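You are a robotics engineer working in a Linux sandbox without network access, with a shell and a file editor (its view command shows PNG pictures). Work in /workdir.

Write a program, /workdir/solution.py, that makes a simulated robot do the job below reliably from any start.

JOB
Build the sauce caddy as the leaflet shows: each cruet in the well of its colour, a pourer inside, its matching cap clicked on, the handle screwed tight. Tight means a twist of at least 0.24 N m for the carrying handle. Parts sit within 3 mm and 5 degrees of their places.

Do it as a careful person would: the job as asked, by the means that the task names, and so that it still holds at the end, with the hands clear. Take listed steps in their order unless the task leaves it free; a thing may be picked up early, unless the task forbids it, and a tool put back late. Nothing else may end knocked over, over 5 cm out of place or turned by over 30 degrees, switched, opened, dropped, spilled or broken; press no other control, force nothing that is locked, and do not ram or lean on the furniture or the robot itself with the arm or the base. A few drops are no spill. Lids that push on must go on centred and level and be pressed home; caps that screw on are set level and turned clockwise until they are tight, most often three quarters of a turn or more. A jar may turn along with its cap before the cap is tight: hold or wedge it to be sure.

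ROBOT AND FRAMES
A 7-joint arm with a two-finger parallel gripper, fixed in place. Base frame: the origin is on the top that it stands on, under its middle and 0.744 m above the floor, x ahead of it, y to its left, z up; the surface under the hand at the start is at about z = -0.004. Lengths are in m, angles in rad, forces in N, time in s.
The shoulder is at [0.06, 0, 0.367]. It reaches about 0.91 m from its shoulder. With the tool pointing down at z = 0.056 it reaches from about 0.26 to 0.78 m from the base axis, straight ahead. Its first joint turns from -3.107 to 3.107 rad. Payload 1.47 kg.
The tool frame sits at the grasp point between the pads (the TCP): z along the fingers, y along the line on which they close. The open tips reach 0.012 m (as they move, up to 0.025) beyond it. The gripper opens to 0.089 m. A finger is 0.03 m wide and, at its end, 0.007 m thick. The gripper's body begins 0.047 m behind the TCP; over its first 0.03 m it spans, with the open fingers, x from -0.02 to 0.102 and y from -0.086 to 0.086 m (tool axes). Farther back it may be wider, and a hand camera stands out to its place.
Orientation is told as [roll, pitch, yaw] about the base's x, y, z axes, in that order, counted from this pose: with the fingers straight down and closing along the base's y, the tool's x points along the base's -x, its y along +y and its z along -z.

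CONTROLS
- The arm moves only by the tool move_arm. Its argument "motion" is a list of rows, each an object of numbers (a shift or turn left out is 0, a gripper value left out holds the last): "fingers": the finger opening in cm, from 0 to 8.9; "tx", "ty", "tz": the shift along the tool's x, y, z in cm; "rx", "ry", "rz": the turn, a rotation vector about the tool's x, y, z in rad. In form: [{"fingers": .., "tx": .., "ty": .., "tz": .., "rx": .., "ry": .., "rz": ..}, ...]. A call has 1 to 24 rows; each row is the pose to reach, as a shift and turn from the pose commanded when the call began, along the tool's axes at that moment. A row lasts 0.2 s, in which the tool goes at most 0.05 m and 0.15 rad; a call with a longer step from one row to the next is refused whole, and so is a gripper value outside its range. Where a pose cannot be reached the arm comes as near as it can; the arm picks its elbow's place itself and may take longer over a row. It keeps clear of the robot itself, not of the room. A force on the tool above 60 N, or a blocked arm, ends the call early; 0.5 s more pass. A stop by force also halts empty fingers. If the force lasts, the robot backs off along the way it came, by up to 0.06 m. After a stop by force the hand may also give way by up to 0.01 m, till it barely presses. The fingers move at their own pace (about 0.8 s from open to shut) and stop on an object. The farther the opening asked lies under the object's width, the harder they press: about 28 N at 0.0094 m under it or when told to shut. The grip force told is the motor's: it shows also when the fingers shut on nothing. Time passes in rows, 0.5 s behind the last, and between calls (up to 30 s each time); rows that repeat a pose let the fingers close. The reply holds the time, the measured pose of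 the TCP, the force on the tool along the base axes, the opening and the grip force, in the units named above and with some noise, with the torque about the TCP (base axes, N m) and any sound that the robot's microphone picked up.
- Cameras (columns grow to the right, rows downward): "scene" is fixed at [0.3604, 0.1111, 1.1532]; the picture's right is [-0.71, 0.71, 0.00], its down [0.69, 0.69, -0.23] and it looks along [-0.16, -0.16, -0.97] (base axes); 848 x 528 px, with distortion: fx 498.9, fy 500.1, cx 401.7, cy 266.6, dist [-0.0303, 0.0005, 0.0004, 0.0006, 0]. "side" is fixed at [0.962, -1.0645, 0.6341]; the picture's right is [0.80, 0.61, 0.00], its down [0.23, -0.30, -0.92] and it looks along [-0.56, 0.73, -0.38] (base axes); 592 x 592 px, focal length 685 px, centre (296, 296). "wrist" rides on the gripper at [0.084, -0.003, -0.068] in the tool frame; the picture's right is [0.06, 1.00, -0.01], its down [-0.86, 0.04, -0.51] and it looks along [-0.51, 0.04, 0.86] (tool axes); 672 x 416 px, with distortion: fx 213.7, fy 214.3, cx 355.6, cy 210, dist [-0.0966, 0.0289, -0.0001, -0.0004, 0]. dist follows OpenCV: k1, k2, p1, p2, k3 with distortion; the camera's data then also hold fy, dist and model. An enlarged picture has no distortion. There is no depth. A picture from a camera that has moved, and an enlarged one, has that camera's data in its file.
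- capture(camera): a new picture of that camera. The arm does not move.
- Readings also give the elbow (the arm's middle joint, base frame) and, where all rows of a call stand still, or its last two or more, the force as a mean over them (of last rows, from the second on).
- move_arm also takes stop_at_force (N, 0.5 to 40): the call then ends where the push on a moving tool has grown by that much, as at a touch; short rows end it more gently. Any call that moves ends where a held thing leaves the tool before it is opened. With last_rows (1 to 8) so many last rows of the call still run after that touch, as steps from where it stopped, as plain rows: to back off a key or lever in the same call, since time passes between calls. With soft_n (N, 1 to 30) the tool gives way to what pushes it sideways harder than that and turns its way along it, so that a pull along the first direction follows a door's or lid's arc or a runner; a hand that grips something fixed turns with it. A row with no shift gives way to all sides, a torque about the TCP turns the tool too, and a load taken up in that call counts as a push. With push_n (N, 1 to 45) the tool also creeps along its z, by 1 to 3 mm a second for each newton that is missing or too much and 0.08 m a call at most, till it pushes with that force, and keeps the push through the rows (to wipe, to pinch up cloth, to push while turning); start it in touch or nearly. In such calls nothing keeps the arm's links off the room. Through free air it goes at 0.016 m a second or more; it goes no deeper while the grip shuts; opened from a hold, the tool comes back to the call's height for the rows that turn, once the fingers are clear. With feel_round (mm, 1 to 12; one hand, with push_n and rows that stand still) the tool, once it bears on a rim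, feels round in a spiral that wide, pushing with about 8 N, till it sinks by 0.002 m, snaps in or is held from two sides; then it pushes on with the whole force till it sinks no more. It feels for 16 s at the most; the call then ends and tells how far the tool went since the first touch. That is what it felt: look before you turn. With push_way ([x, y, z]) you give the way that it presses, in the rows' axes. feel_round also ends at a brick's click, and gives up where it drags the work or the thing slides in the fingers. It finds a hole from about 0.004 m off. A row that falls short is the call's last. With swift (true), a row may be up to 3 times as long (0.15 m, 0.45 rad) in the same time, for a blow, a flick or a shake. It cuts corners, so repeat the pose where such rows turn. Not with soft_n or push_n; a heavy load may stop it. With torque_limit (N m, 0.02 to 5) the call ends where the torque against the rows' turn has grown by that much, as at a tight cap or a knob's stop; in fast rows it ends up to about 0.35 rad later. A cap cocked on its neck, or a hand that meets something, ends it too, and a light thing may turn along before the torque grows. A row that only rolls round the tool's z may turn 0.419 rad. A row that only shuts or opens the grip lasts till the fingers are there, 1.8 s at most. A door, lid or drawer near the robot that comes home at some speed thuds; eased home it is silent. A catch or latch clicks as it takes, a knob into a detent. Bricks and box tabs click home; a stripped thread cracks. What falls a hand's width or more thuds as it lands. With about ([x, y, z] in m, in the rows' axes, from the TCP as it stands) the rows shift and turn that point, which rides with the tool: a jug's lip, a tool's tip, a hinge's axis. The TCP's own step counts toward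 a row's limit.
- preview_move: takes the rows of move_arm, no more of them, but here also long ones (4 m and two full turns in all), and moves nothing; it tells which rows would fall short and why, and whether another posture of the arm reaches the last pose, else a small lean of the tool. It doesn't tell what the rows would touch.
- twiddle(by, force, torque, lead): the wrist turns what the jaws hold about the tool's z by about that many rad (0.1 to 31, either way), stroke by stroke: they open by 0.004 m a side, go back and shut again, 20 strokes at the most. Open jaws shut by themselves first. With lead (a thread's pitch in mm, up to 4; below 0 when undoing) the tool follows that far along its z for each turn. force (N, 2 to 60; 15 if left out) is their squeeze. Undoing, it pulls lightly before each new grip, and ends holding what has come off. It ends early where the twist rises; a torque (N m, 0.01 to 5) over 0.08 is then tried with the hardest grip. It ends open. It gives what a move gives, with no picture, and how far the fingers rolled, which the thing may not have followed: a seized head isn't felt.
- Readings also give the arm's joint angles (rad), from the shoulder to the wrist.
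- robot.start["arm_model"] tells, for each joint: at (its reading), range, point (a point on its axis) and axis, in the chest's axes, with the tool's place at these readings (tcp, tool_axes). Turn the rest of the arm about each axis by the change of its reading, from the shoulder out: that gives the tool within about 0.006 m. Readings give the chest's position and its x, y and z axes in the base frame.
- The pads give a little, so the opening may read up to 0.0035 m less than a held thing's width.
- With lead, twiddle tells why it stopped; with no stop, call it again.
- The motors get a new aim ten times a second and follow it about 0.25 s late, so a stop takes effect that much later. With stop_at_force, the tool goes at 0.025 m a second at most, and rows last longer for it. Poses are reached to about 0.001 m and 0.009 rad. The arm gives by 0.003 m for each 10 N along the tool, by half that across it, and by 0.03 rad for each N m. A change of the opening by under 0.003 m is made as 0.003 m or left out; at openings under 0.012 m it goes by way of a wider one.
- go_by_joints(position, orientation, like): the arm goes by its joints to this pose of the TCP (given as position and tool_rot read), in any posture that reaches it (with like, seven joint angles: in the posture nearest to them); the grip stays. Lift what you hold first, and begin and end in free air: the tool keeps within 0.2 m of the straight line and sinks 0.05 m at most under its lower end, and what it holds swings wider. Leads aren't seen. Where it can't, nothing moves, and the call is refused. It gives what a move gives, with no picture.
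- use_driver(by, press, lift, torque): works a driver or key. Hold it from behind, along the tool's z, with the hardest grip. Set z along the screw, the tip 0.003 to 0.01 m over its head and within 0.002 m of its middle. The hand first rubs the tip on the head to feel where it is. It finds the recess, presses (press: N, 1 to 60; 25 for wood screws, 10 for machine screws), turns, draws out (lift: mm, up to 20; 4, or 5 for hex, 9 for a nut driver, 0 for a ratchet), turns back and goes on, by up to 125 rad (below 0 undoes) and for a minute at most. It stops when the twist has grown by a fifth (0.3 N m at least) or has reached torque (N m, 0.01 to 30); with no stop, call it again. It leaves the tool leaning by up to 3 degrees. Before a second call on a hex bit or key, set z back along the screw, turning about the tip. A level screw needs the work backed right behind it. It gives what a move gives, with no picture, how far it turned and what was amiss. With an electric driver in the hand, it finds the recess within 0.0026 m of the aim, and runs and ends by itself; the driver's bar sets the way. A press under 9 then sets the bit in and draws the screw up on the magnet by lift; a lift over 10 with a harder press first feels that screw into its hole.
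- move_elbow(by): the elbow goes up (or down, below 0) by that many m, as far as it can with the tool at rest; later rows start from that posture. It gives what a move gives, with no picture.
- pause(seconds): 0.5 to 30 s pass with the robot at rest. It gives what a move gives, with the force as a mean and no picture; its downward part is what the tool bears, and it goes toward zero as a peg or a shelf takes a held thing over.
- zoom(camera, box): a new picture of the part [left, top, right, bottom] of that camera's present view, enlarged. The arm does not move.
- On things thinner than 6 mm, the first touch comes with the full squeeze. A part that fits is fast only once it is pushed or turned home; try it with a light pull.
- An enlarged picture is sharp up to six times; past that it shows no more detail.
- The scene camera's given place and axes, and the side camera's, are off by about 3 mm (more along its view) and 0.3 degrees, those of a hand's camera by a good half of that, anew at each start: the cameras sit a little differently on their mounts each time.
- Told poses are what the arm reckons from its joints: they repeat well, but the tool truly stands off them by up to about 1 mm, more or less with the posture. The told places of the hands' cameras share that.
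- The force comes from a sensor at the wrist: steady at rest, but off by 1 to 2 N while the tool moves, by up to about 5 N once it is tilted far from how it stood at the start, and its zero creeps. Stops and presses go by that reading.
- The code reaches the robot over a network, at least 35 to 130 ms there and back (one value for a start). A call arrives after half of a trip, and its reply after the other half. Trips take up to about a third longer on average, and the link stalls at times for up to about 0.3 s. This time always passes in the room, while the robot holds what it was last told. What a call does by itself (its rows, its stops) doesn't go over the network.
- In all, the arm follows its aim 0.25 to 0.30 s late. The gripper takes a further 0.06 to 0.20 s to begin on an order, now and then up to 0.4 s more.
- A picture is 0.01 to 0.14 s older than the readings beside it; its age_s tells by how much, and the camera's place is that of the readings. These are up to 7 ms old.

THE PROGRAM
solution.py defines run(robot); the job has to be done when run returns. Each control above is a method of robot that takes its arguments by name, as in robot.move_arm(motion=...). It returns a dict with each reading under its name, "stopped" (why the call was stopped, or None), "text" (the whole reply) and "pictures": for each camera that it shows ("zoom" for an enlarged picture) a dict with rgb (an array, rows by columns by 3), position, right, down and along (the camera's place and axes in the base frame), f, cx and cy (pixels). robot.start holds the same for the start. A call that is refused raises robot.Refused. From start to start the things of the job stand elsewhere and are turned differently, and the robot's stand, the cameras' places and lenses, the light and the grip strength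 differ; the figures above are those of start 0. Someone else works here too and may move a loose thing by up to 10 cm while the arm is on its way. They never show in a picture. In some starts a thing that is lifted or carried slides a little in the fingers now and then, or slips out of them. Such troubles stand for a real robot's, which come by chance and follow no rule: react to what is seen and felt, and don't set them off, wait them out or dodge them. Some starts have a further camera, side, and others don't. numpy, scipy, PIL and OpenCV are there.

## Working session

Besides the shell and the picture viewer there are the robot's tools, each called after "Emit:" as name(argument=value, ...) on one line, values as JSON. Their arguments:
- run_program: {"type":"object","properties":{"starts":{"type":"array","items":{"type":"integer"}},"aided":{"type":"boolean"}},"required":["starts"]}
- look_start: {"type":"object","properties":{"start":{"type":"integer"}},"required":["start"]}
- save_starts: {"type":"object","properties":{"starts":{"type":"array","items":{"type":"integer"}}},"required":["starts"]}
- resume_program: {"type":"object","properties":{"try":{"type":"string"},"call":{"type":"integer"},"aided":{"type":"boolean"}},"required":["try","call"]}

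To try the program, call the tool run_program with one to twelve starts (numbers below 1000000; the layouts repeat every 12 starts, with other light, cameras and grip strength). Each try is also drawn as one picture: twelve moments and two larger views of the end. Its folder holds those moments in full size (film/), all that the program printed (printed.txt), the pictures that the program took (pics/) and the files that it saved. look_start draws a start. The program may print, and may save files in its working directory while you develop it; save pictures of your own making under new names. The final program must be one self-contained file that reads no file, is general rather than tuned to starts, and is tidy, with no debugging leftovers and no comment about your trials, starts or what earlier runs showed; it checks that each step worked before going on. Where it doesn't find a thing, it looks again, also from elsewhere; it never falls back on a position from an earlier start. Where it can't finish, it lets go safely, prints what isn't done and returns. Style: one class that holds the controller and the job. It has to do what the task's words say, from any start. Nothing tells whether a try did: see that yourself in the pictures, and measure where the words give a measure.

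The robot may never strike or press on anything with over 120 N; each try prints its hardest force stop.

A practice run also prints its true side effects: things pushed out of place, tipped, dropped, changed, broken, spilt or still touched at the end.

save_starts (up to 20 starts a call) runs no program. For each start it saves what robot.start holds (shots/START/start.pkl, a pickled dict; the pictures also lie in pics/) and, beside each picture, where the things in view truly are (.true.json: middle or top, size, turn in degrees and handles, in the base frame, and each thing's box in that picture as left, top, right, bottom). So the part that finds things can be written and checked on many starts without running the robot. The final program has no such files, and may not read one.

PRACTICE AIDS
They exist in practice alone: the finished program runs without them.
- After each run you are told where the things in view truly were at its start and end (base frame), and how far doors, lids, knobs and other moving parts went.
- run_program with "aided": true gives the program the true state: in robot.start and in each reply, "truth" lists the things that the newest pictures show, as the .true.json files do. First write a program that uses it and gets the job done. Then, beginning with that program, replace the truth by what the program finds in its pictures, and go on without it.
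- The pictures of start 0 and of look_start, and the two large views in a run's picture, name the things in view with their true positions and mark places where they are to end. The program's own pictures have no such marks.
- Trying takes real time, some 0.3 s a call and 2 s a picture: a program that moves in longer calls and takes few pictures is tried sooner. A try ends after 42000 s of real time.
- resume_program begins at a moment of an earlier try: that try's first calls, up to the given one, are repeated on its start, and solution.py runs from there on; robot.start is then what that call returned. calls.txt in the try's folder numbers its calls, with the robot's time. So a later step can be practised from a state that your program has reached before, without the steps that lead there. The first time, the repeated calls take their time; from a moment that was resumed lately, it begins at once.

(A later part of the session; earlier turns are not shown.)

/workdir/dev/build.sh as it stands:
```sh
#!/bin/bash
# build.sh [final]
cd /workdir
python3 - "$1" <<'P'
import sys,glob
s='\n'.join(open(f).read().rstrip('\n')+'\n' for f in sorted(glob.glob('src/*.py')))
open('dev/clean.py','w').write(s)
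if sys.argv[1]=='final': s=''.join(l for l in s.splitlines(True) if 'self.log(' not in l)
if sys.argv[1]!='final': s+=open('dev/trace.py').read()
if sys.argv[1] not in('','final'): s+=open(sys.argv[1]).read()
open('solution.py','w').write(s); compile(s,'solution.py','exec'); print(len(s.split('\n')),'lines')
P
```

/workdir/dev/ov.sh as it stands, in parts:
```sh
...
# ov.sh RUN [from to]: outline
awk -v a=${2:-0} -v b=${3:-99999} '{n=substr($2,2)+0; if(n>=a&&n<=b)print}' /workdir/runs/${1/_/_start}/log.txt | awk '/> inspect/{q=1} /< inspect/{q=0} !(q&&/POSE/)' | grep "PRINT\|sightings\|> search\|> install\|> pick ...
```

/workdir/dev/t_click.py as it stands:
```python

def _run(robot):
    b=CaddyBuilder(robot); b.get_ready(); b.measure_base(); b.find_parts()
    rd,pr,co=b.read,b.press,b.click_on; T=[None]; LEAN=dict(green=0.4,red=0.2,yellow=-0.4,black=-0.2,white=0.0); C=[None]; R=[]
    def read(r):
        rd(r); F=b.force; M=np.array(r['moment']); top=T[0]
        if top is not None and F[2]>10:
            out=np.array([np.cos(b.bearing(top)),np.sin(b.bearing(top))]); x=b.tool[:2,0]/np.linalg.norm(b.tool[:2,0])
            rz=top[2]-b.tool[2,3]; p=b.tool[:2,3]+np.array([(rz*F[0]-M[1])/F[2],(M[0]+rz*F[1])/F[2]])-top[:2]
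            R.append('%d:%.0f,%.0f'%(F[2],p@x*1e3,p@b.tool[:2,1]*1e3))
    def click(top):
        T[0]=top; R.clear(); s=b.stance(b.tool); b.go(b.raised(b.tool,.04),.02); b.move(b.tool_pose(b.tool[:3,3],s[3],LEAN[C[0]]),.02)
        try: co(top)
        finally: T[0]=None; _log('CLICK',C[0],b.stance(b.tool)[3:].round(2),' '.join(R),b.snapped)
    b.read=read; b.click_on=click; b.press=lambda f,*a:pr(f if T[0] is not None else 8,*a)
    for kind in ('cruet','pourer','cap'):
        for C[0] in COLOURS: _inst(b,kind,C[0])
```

Emit:
run_program(starts=[88210,178])

```text
start 88210: the program ran to its end; ended at 83 s after 54 calls; force stops 0; side effects: none; picture: runs/038_start88210/film.png
truly, at the start (base frame, m): round caddy base middle [0.33, -0.128, 0.031], turned -9.0 degrees; steel sleeve middle [0.174, -0.241, 0.008], turned -11.0 degrees; five-ring guard middle [0.368, -0.403, 0.004], turned -99.0 degrees; white cruet middle [0.44, 0.134, 0.032], turned -22.0 degrees; pourer middle [0.175, -0.415, 0.01], turned 64.0 degrees; black cruet middle [0.33, 0.004, 0.032], turned -115.0 degrees; pourer middle [0.252, -0.006, 0.01], turned -55.0 degrees; yellow cruet middle [0.165, 0.113, 0.032], turned -11.0 degrees; pourer middle [0.283, -0.271, 0.01], turned 163.0 degrees; red cruet middle [0.403, 0.28, 0.032], turned -16.0 degrees; pourer middle [0.229, -0.433, 0.01], turned 14.0 degrees; green cruet middle [0.304, 0.069, 0.032], turned -84.0 degrees; pourer middle [0.146, -0.164, 0.01], turned -103.0 degrees; carrying handle middle [0.196, -0.32, 0.011], turned 41.0 degrees; white cruet cap middle [0.405, -0.021, 0.012], turned 91.0 degrees; black cruet cap middle [0.107, -0.349, 0.012], turned -118.0 degrees
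truly, at the end (base frame, m): round caddy base middle [0.33, -0.128, 0.031], turned -9.0 degrees; steel sleeve middle [0.174, -0.241, 0.008], turned -11.0 degrees; five-ring guard middle [0.368, -0.403, 0.004], turned -99.0 degrees; white cruet middle [0.44, 0.134, 0.032], turned -22.0 degrees; pourer middle [0.175, -0.415, 0.01], turned 64.0 degrees; black cruet middle [0.33, 0.004, 0.032], turned -115.0 degrees; pourer middle [0.252, -0.006, 0.01], turned -55.0 degrees; yellow cruet middle [0.165, 0.113, 0.032], turned -11.0 degrees; pourer middle [0.283, -0.271, 0.01], turned 163.0 degrees; red cruet middle [0.403, 0.28, 0.032], turned -16.0 degrees; pourer middle [0.229, -0.433, 0.01], turned 14.0 degrees; green cruet middle [0.304, 0.069, 0.032], turned -84.0 degrees; pourer middle [0.146, -0.164, 0.01], turned -103.0 degrees; carrying handle middle [0.196, -0.32, 0.011], turned 41.0 degrees; white cruet cap middle [0.405, -0.021, 0.012], turned 91.0 degrees; black cruet cap middle [0.107, -0.349, 0.012], turned -118.0 degrees
) for v in s.overviews]
               ~~~~~~~~~~~~~^^^^^^^
AttributeError: Can't get local object '_run.<locals>.read'

start 178: the program ran to its end; ended at 86 s after 55 calls; force stops 0; side effects: none; picture: runs/038_start178/film.png
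truly, at the start (base frame, m): round caddy base middle [0.33, -0.128, 0.031], turned -9.0 degrees; steel sleeve middle [0.174, -0.241, 0.008], turned -11.0 degrees; five-ring guard middle [0.368, -0.403, 0.004], turned -99.0 degrees; white cruet middle [0.439, 0.134, 0.032], turned -22.0 degrees; pourer middle [0.175, -0.415, 0.01], turned 64.0 degrees; black cruet middle [0.33, 0.005, 0.032], turned -115.0 degrees; pourer middle [0.252, -0.006, 0.01], turned -55.0 degrees; yellow cruet middle [0.164, 0.113, 0.032], turned -11.0 degrees; pourer middle [0.283, -0.271, 0.01], turned 163.0 degrees; red cruet middle [0.403, 0.28, 0.032], turned -15.0 degrees; pourer middle [0.229, -0.433, 0.01], turned 14.0 degrees; green cruet middle [0.304, 0.069, 0.032], turned -84.0 degrees; pourer middle [0.146, -0.164, 0.01], turned -103.0 degrees; carrying handle middle [0.196, -0.321, 0.011], turned 41.0 degrees; white cruet cap middle [0.405, -0.021, 0.012], turned 91.0 degrees; black cruet cap middle [0.107, -0.349, 0.012], turned -118.0 degrees
truly, at the end (base frame, m): round caddy base middle [0.33, -0.128, 0.031], turned -9.0 degrees; steel sleeve middle [0.174, -0.241, 0.008], turned -11.0 degrees; five-ring guard middle [0.368, -0.403, 0.004], turned -99.0 degrees; white cruet middle [0.439, 0.134, 0.032], turned -22.0 degrees; pourer middle [0.175, -0.415, 0.01], turned 64.0 degrees; black cruet middle [0.33, 0.005, 0.032], turned -115.0 degrees; pourer middle [0.252, -0.006, 0.01], turned -55.0 degrees; yellow cruet middle [0.164, 0.113, 0.032], turned -11.0 degrees; pourer middle [0.283, -0.271, 0.01], turned 163.0 degrees; red cruet middle [0.403, 0.28, 0.032], turned -15.0 degrees; pourer middle [0.229, -0.433, 0.01], turned 14.0 degrees; green cruet middle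 [0.304, 0.069, 0.032], turned -84.0 degrees; pourer middle [0.146, -0.164, 0.01], turned -103.0 degrees; carrying handle middle [0.196, -0.321, 0.011], turned 41.0 degrees; white cruet cap middle [0.405, -0.021, 0.012], turned 91.0 degrees; black cruet cap middle [0.107, -0.349, 0.012], turned -118.0 degrees
) for v in s.overviews]
               ~~~~~~~~~~~~~^^^^^^^
AttributeError: Can't get local object '_run.<locals>.read'
```

```bash
cd /workdir && grep -h "CLICK\|SEATED cap" runs/038*/log.txt | sed 's/^ *[0-9.]* //; s/  */ /g' | cut -c1-200
```

```text
(no output)
```

```bash
cd /workdir && sed -i 's/b.install(kind,C\[0\])/_inst(b,kind,C[0])/' dev/t_click.py && dev/build.sh dev/t_click.py
```

```text
1783 lines
```

Emit:
run_program(starts=[88210,177])

```text
start 88210: the program ran to its end; ended at 712 s after 537 calls; force stops 0; side effects: none; picture: runs/039_start88210/film.png
truly, at the start (base frame, m): round caddy base middle [0.33, -0.128, 0.031], turned -9.0 degrees; steel sleeve middle [0.174, -0.241, 0.008], turned -11.0 degrees; five-ring guard middle [0.368, -0.403, 0.004], turned -99.0 degrees; white cruet middle [0.44, 0.134, 0.032], turned -22.0 degrees; pourer middle [0.175, -0.415, 0.01], turned 64.0 degrees; black cruet middle [0.33, 0.004, 0.032], turned -115.0 degrees; pourer middle [0.252, -0.006, 0.01], turned -55.0 degrees; yellow cruet middle [0.165, 0.113, 0.032], turned -11.0 degrees; pourer middle [0.283, -0.271, 0.01], turned 163.0 degrees; red cruet middle [0.403, 0.28, 0.032], turned -16.0 degrees; pourer middle [0.229, -0.433, 0.01], turned 14.0 degrees; green cruet middle [0.304, 0.069, 0.032], turned -84.0 degrees; pourer middle [0.146, -0.164, 0.01], turned -103.0 degrees; carrying handle middle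 [0.196, -0.32, 0.011], turned 41.0 degrees; white cruet cap middle [0.405, -0.021, 0.012], turned 91.0 degrees; black cruet cap middle [0.107, -0.349, 0.012], turned -118.0 degrees
truly, at the end (base frame, m): round caddy base middle [0.33, -0.128, 0.031], turned -9.0 degrees; steel sleeve middle [0.174, -0.241, 0.008], turned -11.0 degrees; five-ring guard middle [0.368, -0.403, 0.004], turned -99.0 degrees; white cruet middle [0.338, -0.074, 0.049], turned -134.0 degrees; pourer middle [0.338, -0.074, 0.089], turned 140.0 degrees; black cruet middle [0.281, -0.103, 0.049], turned 142.0 degrees; pourer middle [0.384, -0.119, 0.089], turned -163.0 degrees; yellow cruet middle [0.292, -0.167, 0.049], turned -170.0 degrees; pourer middle [0.355, -0.177, 0.089], turned 123.0 degrees; red cruet middle [0.355, -0.177, 0.049], turned -35.0 degrees; pourer middle [0.281, -0.103, 0.089], turned 8.0 degrees; green cruet middle [0.384, -0.119, 0.049], turned 17.0 degrees; pourer middle [0.292, -0.167, 0.089], turned -81.0 degrees; carrying handle middle [0.196, -0.32, 0.011], turned 41.0 degrees; white cruet cap middle [0.338, -0.074, 0.093], turned -7.0 degrees; black cruet cap middle [0.281, -0.103, 0.093], turned -58.0 degrees

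start 177: the program ran to its end; ended at 763 s after 574 calls; force stops 0; side effects: none; picture: runs/039_start177/film.png
truly, at the start (base frame, m): round caddy base middle [0.31, 0.123, 0.038], turned -32.0 degrees; steel sleeve middle [0.158, 0.064, 0.012], turned 101.0 degrees; five-ring guard middle [0.534, -0.042, 0.007], turned -32.0 degrees; white cruet middle [0.27, 0.349, 0.039], turned -29.0 degrees; pourer middle [0.497, -0.255, 0.014], turned 154.0 degrees; black cruet middle [0.178, 0.16, 0.039], turned 105.0 degrees; pourer middle [-0.044, 0.376, 0.014], turned -70.0 degrees; yellow cruet middle [0.17, 0.38, 0.039], turned -46.0 degrees; pourer middle [0.4, -0.171, 0.014], turned -14.0 degrees; red cruet middle [0.214, -0.171, 0.039], turned 69.0 degrees; pourer middle [0.161, 0.433, 0.014], turned 152.0 degrees; green cruet middle [0.157, 0.266, 0.039], turned -118.0 degrees; pourer middle [0.437, 0.204, 0.014], turned -41.0 degrees; carrying handle middle [0.23, -0.055, 0.016], turned -31.0 degrees; white cruet cap middle [0.493, -0.172, 0.016], turned -72.0 degrees; black cruet cap middle [0.211, 0.232, 0.016], turned -75.0 degrees
truly, at the end (base frame, m): round caddy base middle [0.31, 0.123, 0.038], turned -32.0 degrees; steel sleeve middle [0.158, 0.064, 0.012], turned 101.0 degrees; five-ring guard middle [0.534, -0.042, 0.007], turned -32.0 degrees; white cruet middle [0.343, 0.177, 0.058], turned -49.0 degrees; pourer middle [0.271, 0.17, 0.103], turned -132.0 degrees; black cruet middle [0.272, 0.171, 0.058], turned -168.0 degrees; yellow cruet middle [0.254, 0.1, 0.058], turned 63.0 degrees; pourer middle [0.316, 0.062, 0.103], turned 64.0 degrees; red cruet middle [0.316, 0.062, 0.058], turned -76.0 degrees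; green cruet middle [0.371, 0.108, 0.058], turned -152.0 degrees; pourer middle [0.371, 0.108, 0.103], turned 49.0 degrees; carrying handle middle [0.23, -0.055, 0.016], turned -31.0 degrees; white cruet cap middle [0.343, 0.177, 0.107], turned 7.0 degrees; black cruet cap middle [0.272, 0.171, 0.107], turned -93.0 degrees; yellow cruet cap middle [0.254, 0.1, 0.107], turned -57.0 degrees; red cruet cap middle [0.316, 0.062, 0.107], turned -66.0 degrees
```

```bash
cd /workdir && grep -h "CLICK\|SEATED cap" runs/039*/log.txt | sed 's/^ *[0-9.]* //; s/  */ /g' | cut -c1-200
```

```text
#393 CLICK green [0.3, 0.4] 15:2,-4 24:1,-3 25:-1,-4 33:-0,-2 37:-2,-2 True
#396 SEATED cap 0.8309 [-0.2699, -1.1612, 0.6651] 0.0041
#439 CLICK red [1.17, 0.2] 10:-13,-8 16:-9,-5 20:-6,-3 26:-5,-3 31:-4,-4 32:-5,-4 36:-5,-2 41:-4,-2 True
#442 SEATED cap 0.6739 [0.2554, -0.2987, -0.0745] 0.0131
#482 CLICK yellow [-0.15, -0.4] 12:13,-1 17:9,-1 20:9,-1 25:6,-1 28:8,-1 32:7,-0 True
#485 SEATED cap 0.8385 [-0.1841, -0.1999, -0.0687] 0.0185
#523 CLICK black [-1.37, -0.2] 10:8,10 15:7,6 20:5,6 24:6,5 26:4,6 30:4,3 33:4,3 True
#526 SEATED cap 0.6673 [0.5478, 0.5635, 0.5582] 0.0175
#571 CLICK white [-2.25, -0.01] 14:2,7 16:2,4 21:3,4 26:4,3 30:3,2 31:2,2 36:1,1 39:4,1 True
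#574 SEATED cap 0.8737 [-0.4993, 1.1191, 0.4446] 0.0064
#358 CLICK green [-1.8, 0.4] 11:-3,-2 16:-3,0 20:-3,-0 24:-4,-0 26:-2,-1 29:-5,1 True
#361 SEATED cap 0.7759 [0.3134, -0.2016, -0.4717] 0.0082
#402 CLICK red [-2.24, 0.2] 13:-1,3 15:-4,2 18:-3,1 22:-4,-0 24:-6,2 26:-7,2 True
#405 SEATED cap 0.7222 [0.1622, -0.8475, 0.049] 0.0081
#447 CLICK yellow [0.01, -0.39] 15:4,-2 17:5,-0 21:5,-1 23:6,0 26:7,-1 26:5,-3 31:3,-1 False
#450 SEATED cap 0.8246 [0.4271, 0.383, -0.0359] 0.0199
#492 CLICK black [-1.08, -0.2] 10:3,6 15:2,6 17:4,4 22:1,2 25:6,3 27:7,1 True
#495 SEATED cap 0.7488 [-0.1263, 0.3669, -0.2996] 0.0194
#534 CLICK white [0.45, 0.0] 14:1,0 16:1,0 20:-0,2 26:-2,-1 30:-2,-0 34:-2,-1 38:-4,-0 True
#537 SEATED cap 0.8534 [0.0174, -0.3241, 0.3371] 0.0104
```

```bash
cd /workdir && ls src dev && wc -l src/* && cat dev/build.sh && cat dev/ed.py
```

```text
dev:
build.sh
clean.py
clicks.py
common.py
det.py
dims.py
ed.py
ends.py
ex2.py
ex_base.py
final_031.py
flip.py
kin.py
lg.sh
measure.py
mont.py
ov.sh
resume.py
slides.py
slips.py
solution_025.py
solution_026.py
solution_030.py
src_029
src_031
st.sh
strokes.py
sway.py
sweep.py
t_base.py
t_click.py
t_drop.py
t_grip.py
t_insp.py
t_leaf.py
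t_order.py
t_plan.py
t_prop.py
t_review.py
t_shove.py
t_touch.py
tight.py
tplot.py
trace.py
up.sh
v.py

src:
10_head.py
20_arm.py
30_vision.py
40_survey.py
50_job.py
  125 src/10_head.py
  352 src/20_arm.py
  428 src/30_vision.py
  164 src/40_survey.py
  587 src/50_job.py
 1656 total
#!/bin/bash
# build.sh [final]
cd /workdir
python3 - "$1" <<'P'
import sys,glob
s='\n'.join(open(f).read().rstrip('\n')+'\n' for f in sorted(glob.glob('src/*.py')))
open('dev/clean.py','w').write(s)
if sys.argv[1]=='final': s=''.join(l for l in s.splitlines(True) if 'self.log(' not in l)
if sys.argv[1]!='final': s+=open('dev/trace.py').read()
if sys.argv[1] not in('','final'): s+=open(sys.argv[1]).read()
open('solution.py','w').write(s); compile(s,'solution.py','exec'); print(len(s.split('\n')),'lines')
P
import glob
def rep(a,b,n=1):
    hits=[f for f in glob.glob('/workdir/src/*.py') if a in open(f).read()]
    c=sum(open(f).read().count(a) for f in hits)
    assert c==n or (n==0 and c),(c,a)
    for f in hits:
        s=open(f).read().replace(a,b); open(f,'w').write(s)
def meth(name,text):
    import re
    for f in glob.glob('/workdir/src/*.py'):
        s=open(f).read()
        m=re.search(r'(    @staticmethod\n)?    def %s\(.*?(?=\n    @staticmethod|\n    def |\n    # ---|\n\ndef |\Z)'%name,s,re.S)
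        if m:
            open(f,'w').write(s[:m.start()]+(text.strip('\n')+'\n' if text else '')+s[m.end()+(0 if text else 1):]); return
    raise KeyError(name)
```

```bash
cd /workdir && cat src/50_job.py
```

```text
    # ------------------------------------------------------------------ keeping track of parts

    @staticmethod
    def by_ends(grip):
        return abs(grip[1, 2]) > 0.5

    def width(self, kind, grip=FINGERS_DOWN):
        """How far apart a part holds the fingers."""
        return self.length(kind) if self.by_ends(grip) else HANDLING[kind].width * self.scale * 1e-3

    def opening(self, kind, grip):
        return min(self.width(kind, grip) + 0.018, WIDEST)

    def look_at(self, part):
        return self.look(self.middle(part), 0.22 if part is self.base else HANDLING[part.kind].span)

    def note_pose(self, part, pose):
        """Takes over a measured pose; what sits on the base goes with it."""
        part.pose, part.lost = pose, False
        for rider in self.parts:
            if rider.seat is not None:
                rider.pose = self.base.pose @ rider.seat

    def spun(self, part, most):
        """A part's pose and, where it would look different, its poses turned by up to most about the vertical."""
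        if len(SHAPES[part.kind]) == 1 and abs(part.pose[2, 2]) > 0.9:
            return [part.pose]
        middle = self.middle(part)
        return [self.frame(middle, turn * UP) @ self.frame(-middle) @ part.pose
                for turn in np.linspace(-most, most, 2 * round(most / 0.05) + 1)]

    def confirm(self, part, search=0.012):
        """Measures a part where it should be; if it isn't there, it counts as lost."""
        view = self.look_at(part)
        if part is self.base:
            part.pose[2, 3] = self.table
        for most in (0.05, 0.45):
            seen = self.best_fit(view, part, self.spun(part, most), search, others=self.others(part),
                                 rise=0.001, tilt=0.02 * (abs(part.pose[2, 2]) < 0.999))
            if seen.score > PLAIN[part.kind] + 0.1:
                break
        if seen.score < PLAIN[part.kind] - (0.1 if part is self.base else 0.02):
            part.lost = True
            raise InterruptedError(f"the {part.kind} is not where it was")
        self.note_pose(part, seen.pose)

    @staticmethod
    def posed(part, pose):
        return SimpleNamespace(**{**vars(part), "pose": pose})

    def others(self, part):
        """The parts in known places, apart from one and what rides on it."""
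        return [other for other in self.parts
                if other is not part and not other.lost and (part is not self.base or other.seat is None)]

    @staticmethod
    def paint_misfit(part, seen):
        """How far a sighting's colour is from a part's own, which glare may have washed out."""
        faded = part.paint * np.array([[(fade, fade, 1)] for fade in (0.35, 0.5, 0.7, 1)])
        return np.linalg.norm((faded - seen.paint) * [1, 1, 0.4], axis=(1, 2)).min()

    def may_be(self, part, seen):
        """Whether a sighting can be the part: of its colour, and not where another one of its size is."""
        if part.kind == "guard" or part.kind == "handle" and abs(seen.pose[2, 2]) < 0.9:
            return np.linalg.norm((self.middle(seen) - self.base.pose[:3, 3])[:2]) > 0.09
        loose = [other for other in self.others(part) if other.seat is None and other is not self.held]
        if any(self.overlap(seen, other) for other in loose if other.kind != "guard"):
            return False
        return part.paint is None or seen.paint is None or part is min(
            [part] + [other for other in self.parts if other.kind == part.kind and other.seat is None],
            key=lambda other: self.paint_misfit(other, seen) * (0.5 if other.lost else 1))

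    def visit(self, viewpoint, opening=None):
        """Goes to a pose that can be done without, and tells whether the hand got there."""
        try:
            self.travel(viewpoint, opening)
        except InterruptedError as upset:
            self.recover(upset)
            return False
        return True

    def inspect(self, part, place):
        """Looks at a place closely from several sides, and tells whether the part is there, in whatever pose."""
        place, views, others = np.r_[place[:2], self.table + self.length(part.kind) / 2], [], self.others(part)
        for twists in np.array_split(TWISTS * (-1 if self.stance(self.tool)[3] > 0 else 1), 4):
            poses = [self.backed(self.tool_pose(place, twist, lean), back) for twist in twists[2:-2]
                     for lean in (0, -0.3, 0.3) for back in (0.1, 0.14, 0.2)]
            cost = self.awkwardness(poses, self.gap, part, self.raised) + [10 * pose[2, 3] for pose in poses]
            best = self.best_pose(poses, np.where(cost < 15, cost, np.inf), self.raised, 0.0)
            if best is not None and self.visit(poses[best]):
                views.append(self.look(place, HANDLING[part.kind].span + 0.03))
        seen = self.sightings(views, part.kind, place, 0.035, 2, others)
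        for view, tilt in itertools.product(views, [np.radians(tilt) for tilt, _ in RESTS[part.kind] if tilt % 180]):
            starts = [self.resting(part.kind, place, yaw, tilt) for yaw in np.arange(0, 2 * np.pi, 0.2)]
            seen.append(self.appraise(views, self.best_fit(view, part, starts, 0.012, others=others), others))
        for other in sorted(seen, key=lambda other: -other.score)[:5]:
            if abs(other.pose[2, 2]) < 0.1:
                about = self.frame(self.middle(other), np.pi * UP) @ self.frame(-self.middle(other))
                seen.append(self.appraise(views, self.posed(other, about @ other.pose), others))
        seen = [other for other in seen if other.score > PLAIN[part.kind] + 0.03 and self.may_be(part, other)]
        if seen:
            chance = 0.55 * max(other.weights.mean() for other in seen)
            best = max(seen, key=lambda other: (other.weights - chance).sum())
            self.note_pose(part, best.pose)
            part.paint = best.paint if part.paint is None else part.paint
        return bool(seen)

    def promising_spots(self, hints, near=None):
        """The places of the sightings that are worth a close look, those in the work area first."""
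        spots = np.reshape([self.middle(hint) for hint in hints], (-1, 3))
        merits = np.array([np.average([hint.score, 0.35], weights=[len(hint.weights), 40]) - PLAIN[hint.kind]
                           for hint in hints]) - (np.linalg.norm(spots[:, :2] - SHOULDER, axis=1) < 0.12)
        if near is not None:
            merits -= 0.15 * np.linalg.norm(spots - near, axis=1)
        beyond = np.maximum(self.beyond_work_area(spots), 0)
        return [spots[k] for k in np.argsort(beyond - merits) if merits[k] - 0.5 * beyond[k] > -0.17]

    def review(self, views, around):
        """Counts those loose parts round a place as lost that the views should show and don't."""
        for part in self.others(self.base):
            if part is not self.held and np.linalg.norm(self.middle(part) - around) < 0.25:
                fits = [self.fit(view, part, 0.01, others=self.others(part)) for view in views]
                part.lost = max((fit.score for fit in fits if fit.shown > 0.6), default=1) < PLAIN[part.kind] - 0.1

    def search(self, part, nearby=True):
        """Looks for a lost part, first round its last place and then all over the table."""
        around, places = np.r_[self.middle(part)[:2], self.table + 0.02], self.roomy_places
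        bearings, radii = self.bearing(places.T), np.linalg.norm(places - SHOULDER, axis=1)
        outposts = places[[(bearings + radii).argmax(), (radii - bearings).argmax(), radii.argmax()]]
        stations = [(self.roomy_place(around), 0.2), (self.roomy_place(around), 0.45)] * nearby + [
            (place, 0.9) for place in sorted(outposts, key=lambda place: np.linalg.norm(place - self.tool[:2, 3]))]
        inspected = []
        for place, radius in stations:
            views = []
            for twist in np.array([2.4, 0.8, -0.8, -2.4]) * (1 if self.stance(self.tool)[3] > 0 else -1):
                self.visit(self.tool_pose([*place, min(0.2 + radius / 5, 0.33)], twist), None if self.held else WIDEST)
                views += [self.look(around, 0.3)] if radius < 0.3 else self.look_wide()
            self.map_bare_table(views)
            self.review(views if radius < 0.3 else [], around)
            hints = self.sightings(views, part.kind, around, radius, 6, self.others(part))
            hints, tries = [hint for hint in hints if self.may_be(part, hint)], len(inspected) + 3
            views.clear()
            if part is self.base and hints and hints[0].score > PLAIN["base"]:
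                misfits = [np.linalg.norm(np.roll(hints[0].paint, -k, axis=0) - part.paint) for k in range(5)]
                self.note_pose(part, hints[0].pose @ self.frame(turn=np.argmin(misfits) * FIFTH * UP))
                return
            for spot in [] if part is self.base else self.promising_spots(hints, around if nearby else None):
                if len(inspected) < tries and all(np.linalg.norm((spot - other)[:2]) > 0.025 for other in inspected):
                    inspected.append(spot)
                    if self.inspect(part, spot):
                        return
        raise RuntimeError(f"the {part.kind} was not found")

    # ------------------------------------------------------------------ picking up

    def grips(self, part):
        """Tool poses in which the fingers can close on a part, grouped by how it then sits in the hand."""
        spec, unit, axis = HANDLING[part.kind], self.scale * 1e-3, part.pose[:3, 2]
        point, middle = self.apply(part.pose, spec.grip * unit * UP), self.middle(part)
        lowest = self.surface(part)[:, 2].min() + 0.0025
        along = self.bearing(point) - np.arctan2(axis[1], axis[0])
        if part.kind == "guard" and axis[2] < 0.998:
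            hub = self.apply(part.pose, (spec.tips * unit + self.tip_reach(self.width("guard"))) * UP)
            return [[self.tool_pose(hub, along + turn, -np.cos(turn) * np.arccos(axis[2]))] for turn in (0, np.pi)]
        if axis[2] > 0.9:
            lowest = part.pose[2, 3] + spec.tips * unit
            leans = (0,) if part.kind == "guard" else (0, 0.2, -0.2, 0.4, -0.4, 0.6)
            ways = [(point, TWISTS, lean, 0.009 * np.clip(2 * lean, -1, 1)) for lean in leans]
        elif axis[2] < -0.9:
            ways = [(middle, TWISTS, 0.95, 0.007), (middle, TWISTS, -0.45, -0.002)]
        else:
            across = self.bearing(middle) - np.arctan2(axis[1], axis[0]) + np.array([-0.5, 0.5]) * np.pi
            ways = [(point, [along + turn], lean, aside) for turn, aside in ((0, 0.004), (np.pi, -0.004))
                    for lean in (-0.45, -0.35, -0.2, -0.1, 0, 0.2, 0.45, 0.8)]
            if self.length(part.kind) < WIDEST - 0.005:
                ways += [(middle, across, lean, aside) for lean in (-0.4, 0, 0.3, 0.6) for aside in (0, 0.008, -0.008)]
        groups = []
        for spot, twists, lean, aside in ways:
            poses = [self.tool_pose(spot, twist, lean) for twist in twists]
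            depth = min(0.014, (spot[2] - lowest - 0.015 * abs(np.sin(lean)) + aside * np.sin(lean)) / np.cos(lean))
            reach = self.tip_reach(self.width(part.kind, np.linalg.inv(poses[0]) @ part.pose))
            if depth > 0.002:
                groups.append([pose @ self.frame((aside, 0, depth - reach)) for pose in poses])
        return groups

    def onward_cost(self, part, grip, seat):
        """What it takes to get a part from a grip to its seat, if need be by way of the table."""
        return min(self.seatings(part, grip, seat)[1].min(), DETOUR + 8 * self.setting_lean(part, grip)[1]
                   + 2 * abs(self.upright_lean(grip)))

    def pickings(self, part, resting, seat):
        """The tool poses that grip a part in a resting pose, and what each costs until it is in its seat."""
        groups, costs = self.grips(self.posed(part, resting)), []
        for poses in groups:
            grip = np.linalg.inv(poses[0]) @ resting
            costs.append(self.awkwardness(poses, self.opening(part.kind, grip), part, self.backed))
            if np.isfinite(costs[-1].min()):
                costs[-1] += self.onward_cost(part, grip, seat)
        return sum(groups, []), np.concatenate(costs)

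    def shoves(self, part, seat):
        """The ways to push a part clear: where the shut fingers start, how they move and what it all costs."""
        points, middle = self.surface(part), self.middle(part)
        neighbours = [self.surface(other) for other in self.others(part) if other.seat is None]
        angles = np.arctan2(*part.pose[1::-1, 2]) + np.linspace(0, 2 * np.pi, 16, endpoint=False)
        for angle, far in itertools.product(angles, (0.04, 0.08)):
            way = np.array([np.cos(angle), np.sin(angle), 0])
            jostled = sum(self.shared_area(np.r_[points, points + far * way], other) - self.shared_area(points, other)
                          for other in neighbours)
            onward = self.pickings(part, self.frame(far * way) @ part.pose, seat)[1].min() if jostled < 200 else np.inf
            if onward < GRAZING:
                tips = np.r_[(middle + (((points - middle) @ way).min() - 0.024) * way)[:2], self.table + 0.004]
                starts = np.array([self.backed(self.tool_pose(tips + 0.015 * abs(lean) * UP, twist, lean),
                                               self.tip_reach(0)) for twist in TWISTS[1::2] for lean in (-0.4, 0, 0.5)])
                stroke = (far + 0.012) * way
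                cost = self.awkwardness(starts, 0, None, self.backed) + np.max(
                    [self.awkwardness(self.frame(share * stroke) @ starts, 0, part, self.backed)
                     for share in (0.33, 0.67, 1)], axis=0)
                cost += 2 * onward + 0.05 * jostled + 3 * abs(starts[:, :3, 0] @ way)
                yield from zip(starts, itertools.repeat(stroke), cost)

    def shove(self, part, seat):
        """Pushes a part along the table to where it can be gripped, and tells whether there was a way to."""
        on_table = self.surface(part)[:, 2].min() < self.table + 0.005
        options = list(self.shoves(part, seat)) if on_table else []
        if not options:
            return False
        starts, strokes, cost = zip(*options)
        best = self.best_pose(starts, cost, self.backed, 0.1)
        if best is None:
            return False
        self.travel(self.backed(starts[best], 0.1), 0.0)
        self.go(starts[best], 0.01, stop_at_force=6)
        part.pose, part.lost = self.frame(0.8 * strokes[best]) @ part.pose, True
        if not self.follow(np.linspace(starts[best], self.frame(strokes[best]) @ starts[best], 20), stop_at_force=6):
            self.blocked()
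        self.go(self.backed(self.tool, 0.07), 0.02)
        return True

    def pick(self, part, seat):
        """Takes a part up in a grip that suits its seat and tells whether it did; a cramped part is only shoved."""
        poses, cost = self.pickings(part, part.pose, seat)
        best = self.best_pose(poses, cost, self.backed, 0.1)
< truncated lines 244-303 >
...is None else lean)
        return self.frame(foot - (pose @ grip)[:3, 3]) @ pose

    def setting_lean(self, part, grip):
        """The lean at which to set a part on the table, and the tilt at which it will rest: 0 if it can stand."""
        if self.by_ends(grip):
            return 0.0, np.pi / 2
        slack = 0.0 if part.kind in ("handle", "guard") else 0.28
        upright, tilt = self.upright_lean(grip), 0.0
        if not -0.45 - slack < upright < 1.25 + slack / 2:
            tilt = np.radians(min((tilt for tilt, _ in RESTS[part.kind] if tilt), default=0))
        level = upright - np.sign(upright) * tilt
        if level + slack < -0.45:
            return -0.35, abs(upright + 0.35)
        return np.clip(np.clip(level, -0.35, 0.8), level - slack, level + slack), tilt

    def set_down(self, seat=None):
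        """Sets the held part on a free piece of the table, from where it can be taken in a grip that suits a seat."""
        part = self.held
        lean, tilt = self.setting_lean(part, self.grip)
        spots = np.column_stack([self.roomy_places, np.full(len(self.roomy_places), self.table)])
        room = np.linalg.norm(self.obstacles(part)[:, :2] - spots[:, None, :2], axis=2).min(1)
        room *= self.seen_free(spots[:, None] + (CORNERS - 0.5) * [0.03, 0.03, 0]).mean(1)
        roomiest, twists = np.argsort(-room)[:6 if tilt else 12], TWISTS[::6 if tilt else 2]
        options = list(itertools.product(spots[roomiest], twists))
        needed = np.linalg.norm(self.surface(part) - self.middle(part), axis=1).max() + 0.008

        def touching(spot, twist):
            pose = self.holding_at(self.grip, spot, twist, lean)
            points = self.surface(self.posed(part, pose @ self.grip))
            fingers = self.apply(pose, self.corners(self.finger_boxes(self.gap)))
            return self.frame(spot - [*points[:, :2].mean(0), min(*points[:, 2], *fingers[:, 2] - 0.002)]) @ pose

        def settled(pose):
            return self.resting(part.kind, self.middle(self.posed(part, pose)), np.arctan2(*pose[1::-1, 2]), tilt)

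        poses = [touching(*option) for option in options]
        cost = self.awkwardness(poses, self.gap + 0.025, part, self.raised)
        cost += np.repeat(1000 * np.maximum(needed - room[roomiest], 0), len(twists))
        if tilt and seat is not None:
            cost += [min(50, self.pickings(part, settled(pose @ self.grip), seat)[1].min()) for pose in poses]
        best = self.best_pose(poses, cost, self.raised, 0.06)
        if best is None:
            raise RuntimeError(f"there is no room to set the {part.kind} down")
        self.travel(self.raised(poses[best], 0.06))
        self.check_grip(self.look_at(part))
        self.go(self.raised(touching(*options[best]), 0.015), 0.02, stop_at_force=6)
        self.move(self.raised(self.tool, -0.022), 0.002, stop_at_force=4)
        self.let_go(0.025)
        part.pose, part.lost = settled(part.pose), True
        self.go(self.raised(self.tool, 0.06), 0.02)

    def seat_of(self, kind, colour):
        """Where a part belongs, in the frame of the caddy's base."""
        return self.frame(np.array([*self.wells.get(colour, (0, 0)), HANDLING[kind].seat]) * self.scale * 1e-3)

    def guard_skew(self, pose):
        turn = self.base.pose[:3, :3].T @ pose[:3, :3]
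        return self.wrap(np.arctan2(turn[1, 0], turn[0, 0]), FIFTH)

    def seatings(self, part, grip, seat):
        """The tool poses that have a gripped part in its seat, and what speaks against each."""
        foot, twists = (self.base.pose @ seat)[:3, 3], TWISTS
        if part.kind == "guard":
            twists = self.guard_skew(self.holding_at(grip, foot, 0) @ grip) + FIFTH * np.arange(-2, 3)
        poses = [self.holding_at(grip, foot, twist) for twist in twists]
        if not -0.55 < self.upright_lean(grip) < (1.3 if part.kind == "handle" else 0.75):
            return poses, np.full(len(poses), np.inf)
        return poses, self.awkwardness(poses, self.width(part.kind) + HANDLING[part.kind].spare, part, self.raised)

    def aim(self, seat):
        """Measures the caddy and the grip from just over a seat, and gives the tool pose that seats the part."""
        part = self.held
        self.confirm(self.base)
        foot = (self.base.pose @ seat)[:3, 3]
        twist = self.stance(self.frame(foot - self.tool[:3, 3]) @ self.tool)[3]
        below = [other for other in self.parts if other.kind in ("cruet", "pourer") and other.seat is not None
                 and np.linalg.norm((other.seat - seat)[:2, 3]) < 0.005]
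        view = self.look((self.middle(part) + foot) / 2, 0.1) if below else self.look_at(part)
        self.check_grip(view)
        if below:
            seen = self.fit(view, max(below, key=lambda other: other.seat[2, 3]), 0.002, others=self.parts)
            if seen.score > PLAIN[seen.kind]:
                foot[:2] = seen.pose[:2, 3]
        if part.kind == "guard":
            twist += self.guard_skew(self.holding_at(self.grip, foot, twist) @ self.grip)
        return self.holding_at(self.grip, foot, twist)

    def insert(self, seat, may_detour):
        """Lowers the held part into its seat and tells whether it did; from a poor grip it only sets it down."""
        part, unit = self.held, self.scale * 1e-3
        spec = HANDLING[part.kind]
        hover = max(spec.entry + 25, 120 - spec.seat) * unit
        poses, cost = self.seatings(part, self.grip, seat)
        cost += [0.05 * abs(self.stance(pose) - self.stance(self.tool))[3] for pose in poses]
        cost[cost > (DETOUR + 2 if may_detour else GRAZING)] = np.inf
        best = self.best_pose(poses, cost, self.raised, hover) if self.offers < 3 else None
        if best is None:
            self.set_down(seat)
            self.inspect(part, self.middle(part))
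            return False
        self.travel(self.raised(poses[best], hover))
        pose = self.aim(seat)
        self.go(self.raised(pose, hover - 0.008), 0.01)
        self.go(self.raised(pose, (spec.entry + 4) * unit), 0.02, stop_at_force=6)
        self.offers += 1
        for force in (5, 8):
            self.move(self.raised(pose, -0.008), 0.003, stop_at_force=force)
            self.log("SHORT", part.kind, (self.tool - pose)[:3, 3] * 1e3)
            if self.tool[2, 3] - pose[2, 3] < -0.0065:
                raise InterruptedError(f"the {part.kind} met no seat")
            if self.tool[2, 3] - pose[2, 3] < min(spec.guided, 9) * unit:
                return True
        if self.tool[2, 3] - pose[2, 3] > spec.guided * unit:
            self.feel_in(pose, part.kind in ("cap", "pourer"))
            self.log("FELT", part.kind, (self.tool - pose)[:3, 3] * 1e3)
        if self.tool[2, 3] - pose[2, 3] > spec.guided * unit and not self.snapped:
            raise InterruptedError(f"the {part.kind} did not go in")
        return True

    def feel_in(self, pose, on_cruet):
        """Feels round for the way in; a cruet leans along with that, so it is stood straight again."""
        self.follow([self.tool] * 3, push_n=10, feel_round=2 if on_cruet else 4, push_way=(-self.tool[2, :3]).tolist())
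        back = (pose - self.tool)[:3, 3] * [1, 1, 0]
        if on_cruet and np.linalg.norm(back) > 0.0022:
            self.follow([self.frame(share * back) @ self.tool for share in (0.3, 0.6, 0.9)])

    def sight_in_seat(self, part, seat):
        """The best fit of a part in or a little over its seat."""
        self.confirm(self.base)
        seated, others = self.posed(part, self.base.pose @ seat), self.others(part)
        lifts = np.array([self.frame(by * UP) for by in np.arange(-0.002, 0.016, 0.0007)])
        view = self.look_at(seated)
        return max((self.fit(view, self.posed(part, start), 0.0015, rise=0.002, tilt=0.02, level=0.001,
                             others=others, trials=trials)
                    for start in self.spun(seated, 0.04) for trials in (start[None], None, lifts @ start)),
                   key=lambda fit: fit.score)

    def check_seated(self, part, seat):
        """Makes sure by eye that a part sits in its seat; the handle stands proud of it until it is screwed down."""
        seen, pose = self.sight_in_seat(part, seat), self.base.pose @ seat
        self.log("SEATED", part.kind, seen.score, (seen.pose - pose)[:3, 3] * 1e3, np.arccos(seen.pose[2, 2]))
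        proud = 0.011 if part.kind == "handle" and part.seat is None else 0.004
        part.pose, part.lost = seen.pose, seen.score < PLAIN[part.kind] - 0.1
        if part.lost:
            raise InterruptedError(f"the {part.kind} is not in its seat")
        if seen.pose[2, 3] - pose[2, 3] > proud or seen.pose[2, 2] < np.cos(0.12):
            raise InterruptedError(f"the {part.kind} sits proud or askew")
        if part.kind == "cap" and not self.snapped:
            raise InterruptedError("the cap did not click")
        part.pose, part.seat = pose, seat

    # ------------------------------------------------------------------ fastening

    def screw_tight(self, handle):
        """Turns the handle down its post, stroke by stroke, until it is tight."""
        width, pushes = self.width("handle"), itertools.cycle((9, 9, 16, 3))
        height = (HANDLING["handle"].tips + 4) * self.scale * 1e-3 + self.tip_reach(width)
        self.travel(self.tool_pose(handle.pose[:3, 3] + (height + 0.05) * UP, WOUND_BACK), width + 0.02)
        for _ in range(20):
            self.confirm(self.base)
            pose = self.tool_pose(handle.pose[:3, 3] + height * UP, self.stance(self.tool)[3])
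            self.go(self.raised(pose, 0.035), 0.02, stop_at_force=8)
            self.go(pose, 0.02, stop_at_force=8)
            self.grasp(handle, width)
            tight = not self.roll(STROKE, 0.066, push_n=3, torque_limit=0.1) and self.tighten(next(pushes))
            self.let_go(0.02)
            self.go(self.raised(self.tool, 0.05), 0.02)
            if tight:
                self.check_seated(handle, handle.seat)
                return
            self.roll(FACET * round((WOUND_BACK - self.joints[6]) / FACET))
            self.keep_posture()
        raise RuntimeError("the handle did not get tight")

    def tighten(self, push):
        """Pins the caddy to the table by its handle, turns on slowly and tells whether the twist came up."""
        twists, lowest = [0.0, 0.0], self.tool[2, 3] - 0.008
        while len(twists) < 42 and self.joints[6] < 3.0 and self.tool[2, 3] > lowest:
            self.press(push)
            self.roll(0.025)
            twists.append(self.reply["moment"][2])
            if np.median(twists[-3:]) > 1.5 * TIGHT:
                return True
            if len(twists) > 16 and max(twists[-14:]) < 0.5 * TIGHT:
                break
        return sum(twist > 1.2 * TIGHT for twist in twists) >= 4

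    def click_on(self, top):
        """Presses on a cap's top with the shut fingertips."""
        twist, lean = self.stance(self.tool)[3:]
        aside = np.clip(0.1 * lean, -0.012, 0.012)
        pose = self.tool_pose(top, twist, lean) @ self.frame((aside, 0, -self.tip_reach(0)))
        self.go(self.raised(self.tool, 0.04), 0.02)
        self.set_fingers(0.0)
        self.go(self.raised(pose, 0.012), 0.02)
        self.move(self.raised(pose, -0.008), 0.003, stop_at_force=4)
        self.press(50)
        self.ease_off()

    # ------------------------------------------------------------------ the job

    def install(self, kind, colour):
        """Does one step of the leaflet; after an upset it backs off, looks for what is lost and tries again."""
        seat = self.seat_of(kind, colour)
        part = min((part for part in self.parts if part.kind == kind and part.seat is None
                    and part.colour in (None, colour)),
                   key=lambda part: np.linalg.norm((part.pose - self.base.pose)[:2, 3]))
        self.tried, self.snapped = [], False
        for attempt in range(16):
            try:
                fell_on_seat = part.lost and np.linalg.norm((part.pose - self.base.pose @ seat)[:2, 3]) < 0.02
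                if fell_on_seat and not self.base.lost and self.sight_in_seat(part, seat).score > PLAIN[kind]:
                    self.check_seated(part, seat)
                while lost := [other for other in (self.base, part, *self.parts) if other.lost]:
                    self.search(lost[0])
                if part.seat is None and not self.put_in(part, seat, attempt % 4 < 3):
                    continue
                if kind == "handle":
                    self.screw_tight(part)
                return
            except InterruptedError as upset:
                self.recover(upset)
        raise RuntimeError(f"the {kind} could not be put in")

    def put_in(self, part, seat, may_detour):
        """Brings a part to its seat and tells whether it got there, rather than only to a better spot."""
        if not (self.held or self.pick(part, seat)) or not self.insert(seat, may_detour):
            return False
        put = part.pose
        if part.kind == "cap":
            self.press(46)
        self.let_go(HANDLING[part.kind].spare)
        part.pose = put
        if part.kind == "cap" and not self.snapped:
            self.click_on(self.apply(put, self.length("cap") * UP))
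        if self.stance(self.tool)[4] > 0.8:
            self.go(self.backed(self.tool, 0.04), 0.02)
        self.go(self.raised(self.tool, max(0.06, self.table + 0.16 - self.tool[2, 3])), 0.02)
        self.check_seated(part, seat)
        return True

    def recover(self, upset):
        print(f"Trying again: {upset}.")
        self.back_off()
        if self.knocks > 2:
            raise RuntimeError("the arm keeps meeting something") from upset

    def back_off(self):
        """Lifts the hand clear of the work."""
        try:
            self.move(self.raised(self.tool, np.clip(self.table + 0.24 - self.tool[2, 3], 0, 0.07)), 0.02)
        except InterruptedError as upset:
            print(f"While backing off, {upset}.")

    def give_up(self):
        """Leaves what the hand holds on the table, or else on whatever is under it."""
        try:
            if self.held:
                self.back_off()
                self.set_down()
        except self.troubles:
            if self.held:
                self.held = None
                self.move(self.raised(self.tool, self.table + 0.03 - self.tool[2, 3]), 0.01, stop_at_force=4)
                self.let_go(0.02)

    def build(self):
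        to_do = list(STEPS)
        try:
            self.get_ready()
            self.measure_base()
            self.find_parts()
            while to_do:
                self.install(*to_do[0])
                to_do.pop(0)
            print("The caddy is built.")
        except self.troubles as trouble:
            self.give_up()
            print(f"Stopped: {trouble}. Not done:", ", ".join(f"{colour or 'the'} {kind}" for kind, colour in to_do))
        self.back_off()


def run(robot):
    CaddyBuilder(robot).build()
```

```bash
cd /workdir && sed -n 238,306p src/50_job.py
```

```text
        return True

    def pick(self, part, seat):
        """Takes a part up in a grip that suits its seat and tells whether it did; a cramped part is only shoved."""
        poses, cost = self.pickings(part, part.pose, seat)
        best = self.best_pose(poses, cost, self.backed, 0.1)
        if (best is None or cost[best] > GRAZING and part.pose[2, 2] < 0.9) and self.shove(part, seat):
            return False
        if best is None:
            raise RuntimeError(f"the {part.kind} is out of reach")
        grip = np.linalg.inv(poses[best]) @ part.pose
        opening = self.opening(part.kind, grip)
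        clear = self.tip_reach(opening) - self.surface(self.posed(part, grip))[:, 2].min()
        self.travel(self.backed(poses[best], 0.1), opening)
        self.confirm(part)
        self.go(self.backed(part.pose @ np.linalg.inv(grip), clear + 0.015), 0.02, opening, stop_at_force=6)
        self.confirm(part, 0.004)
        self.go(part.pose @ np.linalg.inv(grip), 0.01, stop_at_force=6)
        self.grasp(part, self.width(part.kind, grip))
        self.held, self.grip, self.offers = part, np.linalg.inv(self.tool) @ part.pose, 0
        self.grip[1, 3] = grip[1, 3]
        self.go(self.raised(self.tool, 0.02), 0.01)
        self.go(self.backed(self.tool, 0.04), 0.02)
        self.check_grip(self.look_at(part))
        return True

    def grasp(self, part, width):
        self.set_fingers(width - 0.01)
        if abs(self.gap + 0.001 - width) > 0.005:
            self.set_fingers(max(self.gap, width) + 0.015)
            raise InterruptedError(f"the fingers missed the {part.kind}")

    def check_grip(self, view):
        """Measures how the part sits between the fingers, where it may have slid or, less likely, swung."""
        part = self.held
        pad = self.apply(part.pose, HANDLING[part.kind].grip * self.scale * 1e-3 * UP)
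        slides = np.array([self.frame(by * part.pose[:3, 2]) for by in np.arange(-0.016, 0.012, 0.0005)])
        tilt = 0.03 if part.kind in ("handle", "guard", "cruet") else 0.002

        def fit(pose, shifts=slides):
            return self.fit(view, self.posed(part, pose), 0.002, 0.002, tilt, trials=shifts @ pose, level=0.0005)

        start = max(self.spun(part, 0.3 * (part.kind == "guard")), key=lambda pose: fit(pose).score)
        swings = np.arange(-0.3, 0.31, 0.03)
        fits = [fit(self.frame(pad, swing * self.tool[:3, 1]) @ self.frame(-pad) @ start) for swing in swings]
        fits.append(fit(start, np.eye(4)[None]))
        handicaps = np.r_[np.minimum(0.15, 0.02 * abs(swings) / tilt), -0.02]
        seen = fits[np.argmax([other.score for other in fits] - handicaps)]
        self.log("GRIP", view, part.kind, seen.score, (seen.pose - part.pose)[:3, 3] * 1e3, self.upright_lean(np.linalg.inv(self.tool) @ seen.pose) - self.upright_lean(self.grip))
        if seen.score > PLAIN[part.kind] - 0.08:
            part.pose, self.grip = seen.pose, np.linalg.inv(self.tool) @ seen.pose

    def let_go(self, spare):
        self.held = None
        self.ease_off()
        self.set_fingers(self.gap + spare)

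    # ------------------------------------------------------------------ putting down

    def upright_lean(self, grip):
        """The tool's lean at which a part in this grip is upright."""
        return np.pi if self.by_ends(grip) else np.arctan2(grip[0, 2], -grip[2, 2])

    def holding_at(self, grip, foot, twist, lean=None):
        """The tool pose that has a gripped part's foot at a point; without a lean the part is upright."""
        pose = self.tool_pose(foot, twist, self.upright_lean(grip) if lean is None else lean)
        return self.frame(foot - (pose @ grip)[:3, 3]) @ pose

    def setting_lean(self, part, grip):
```

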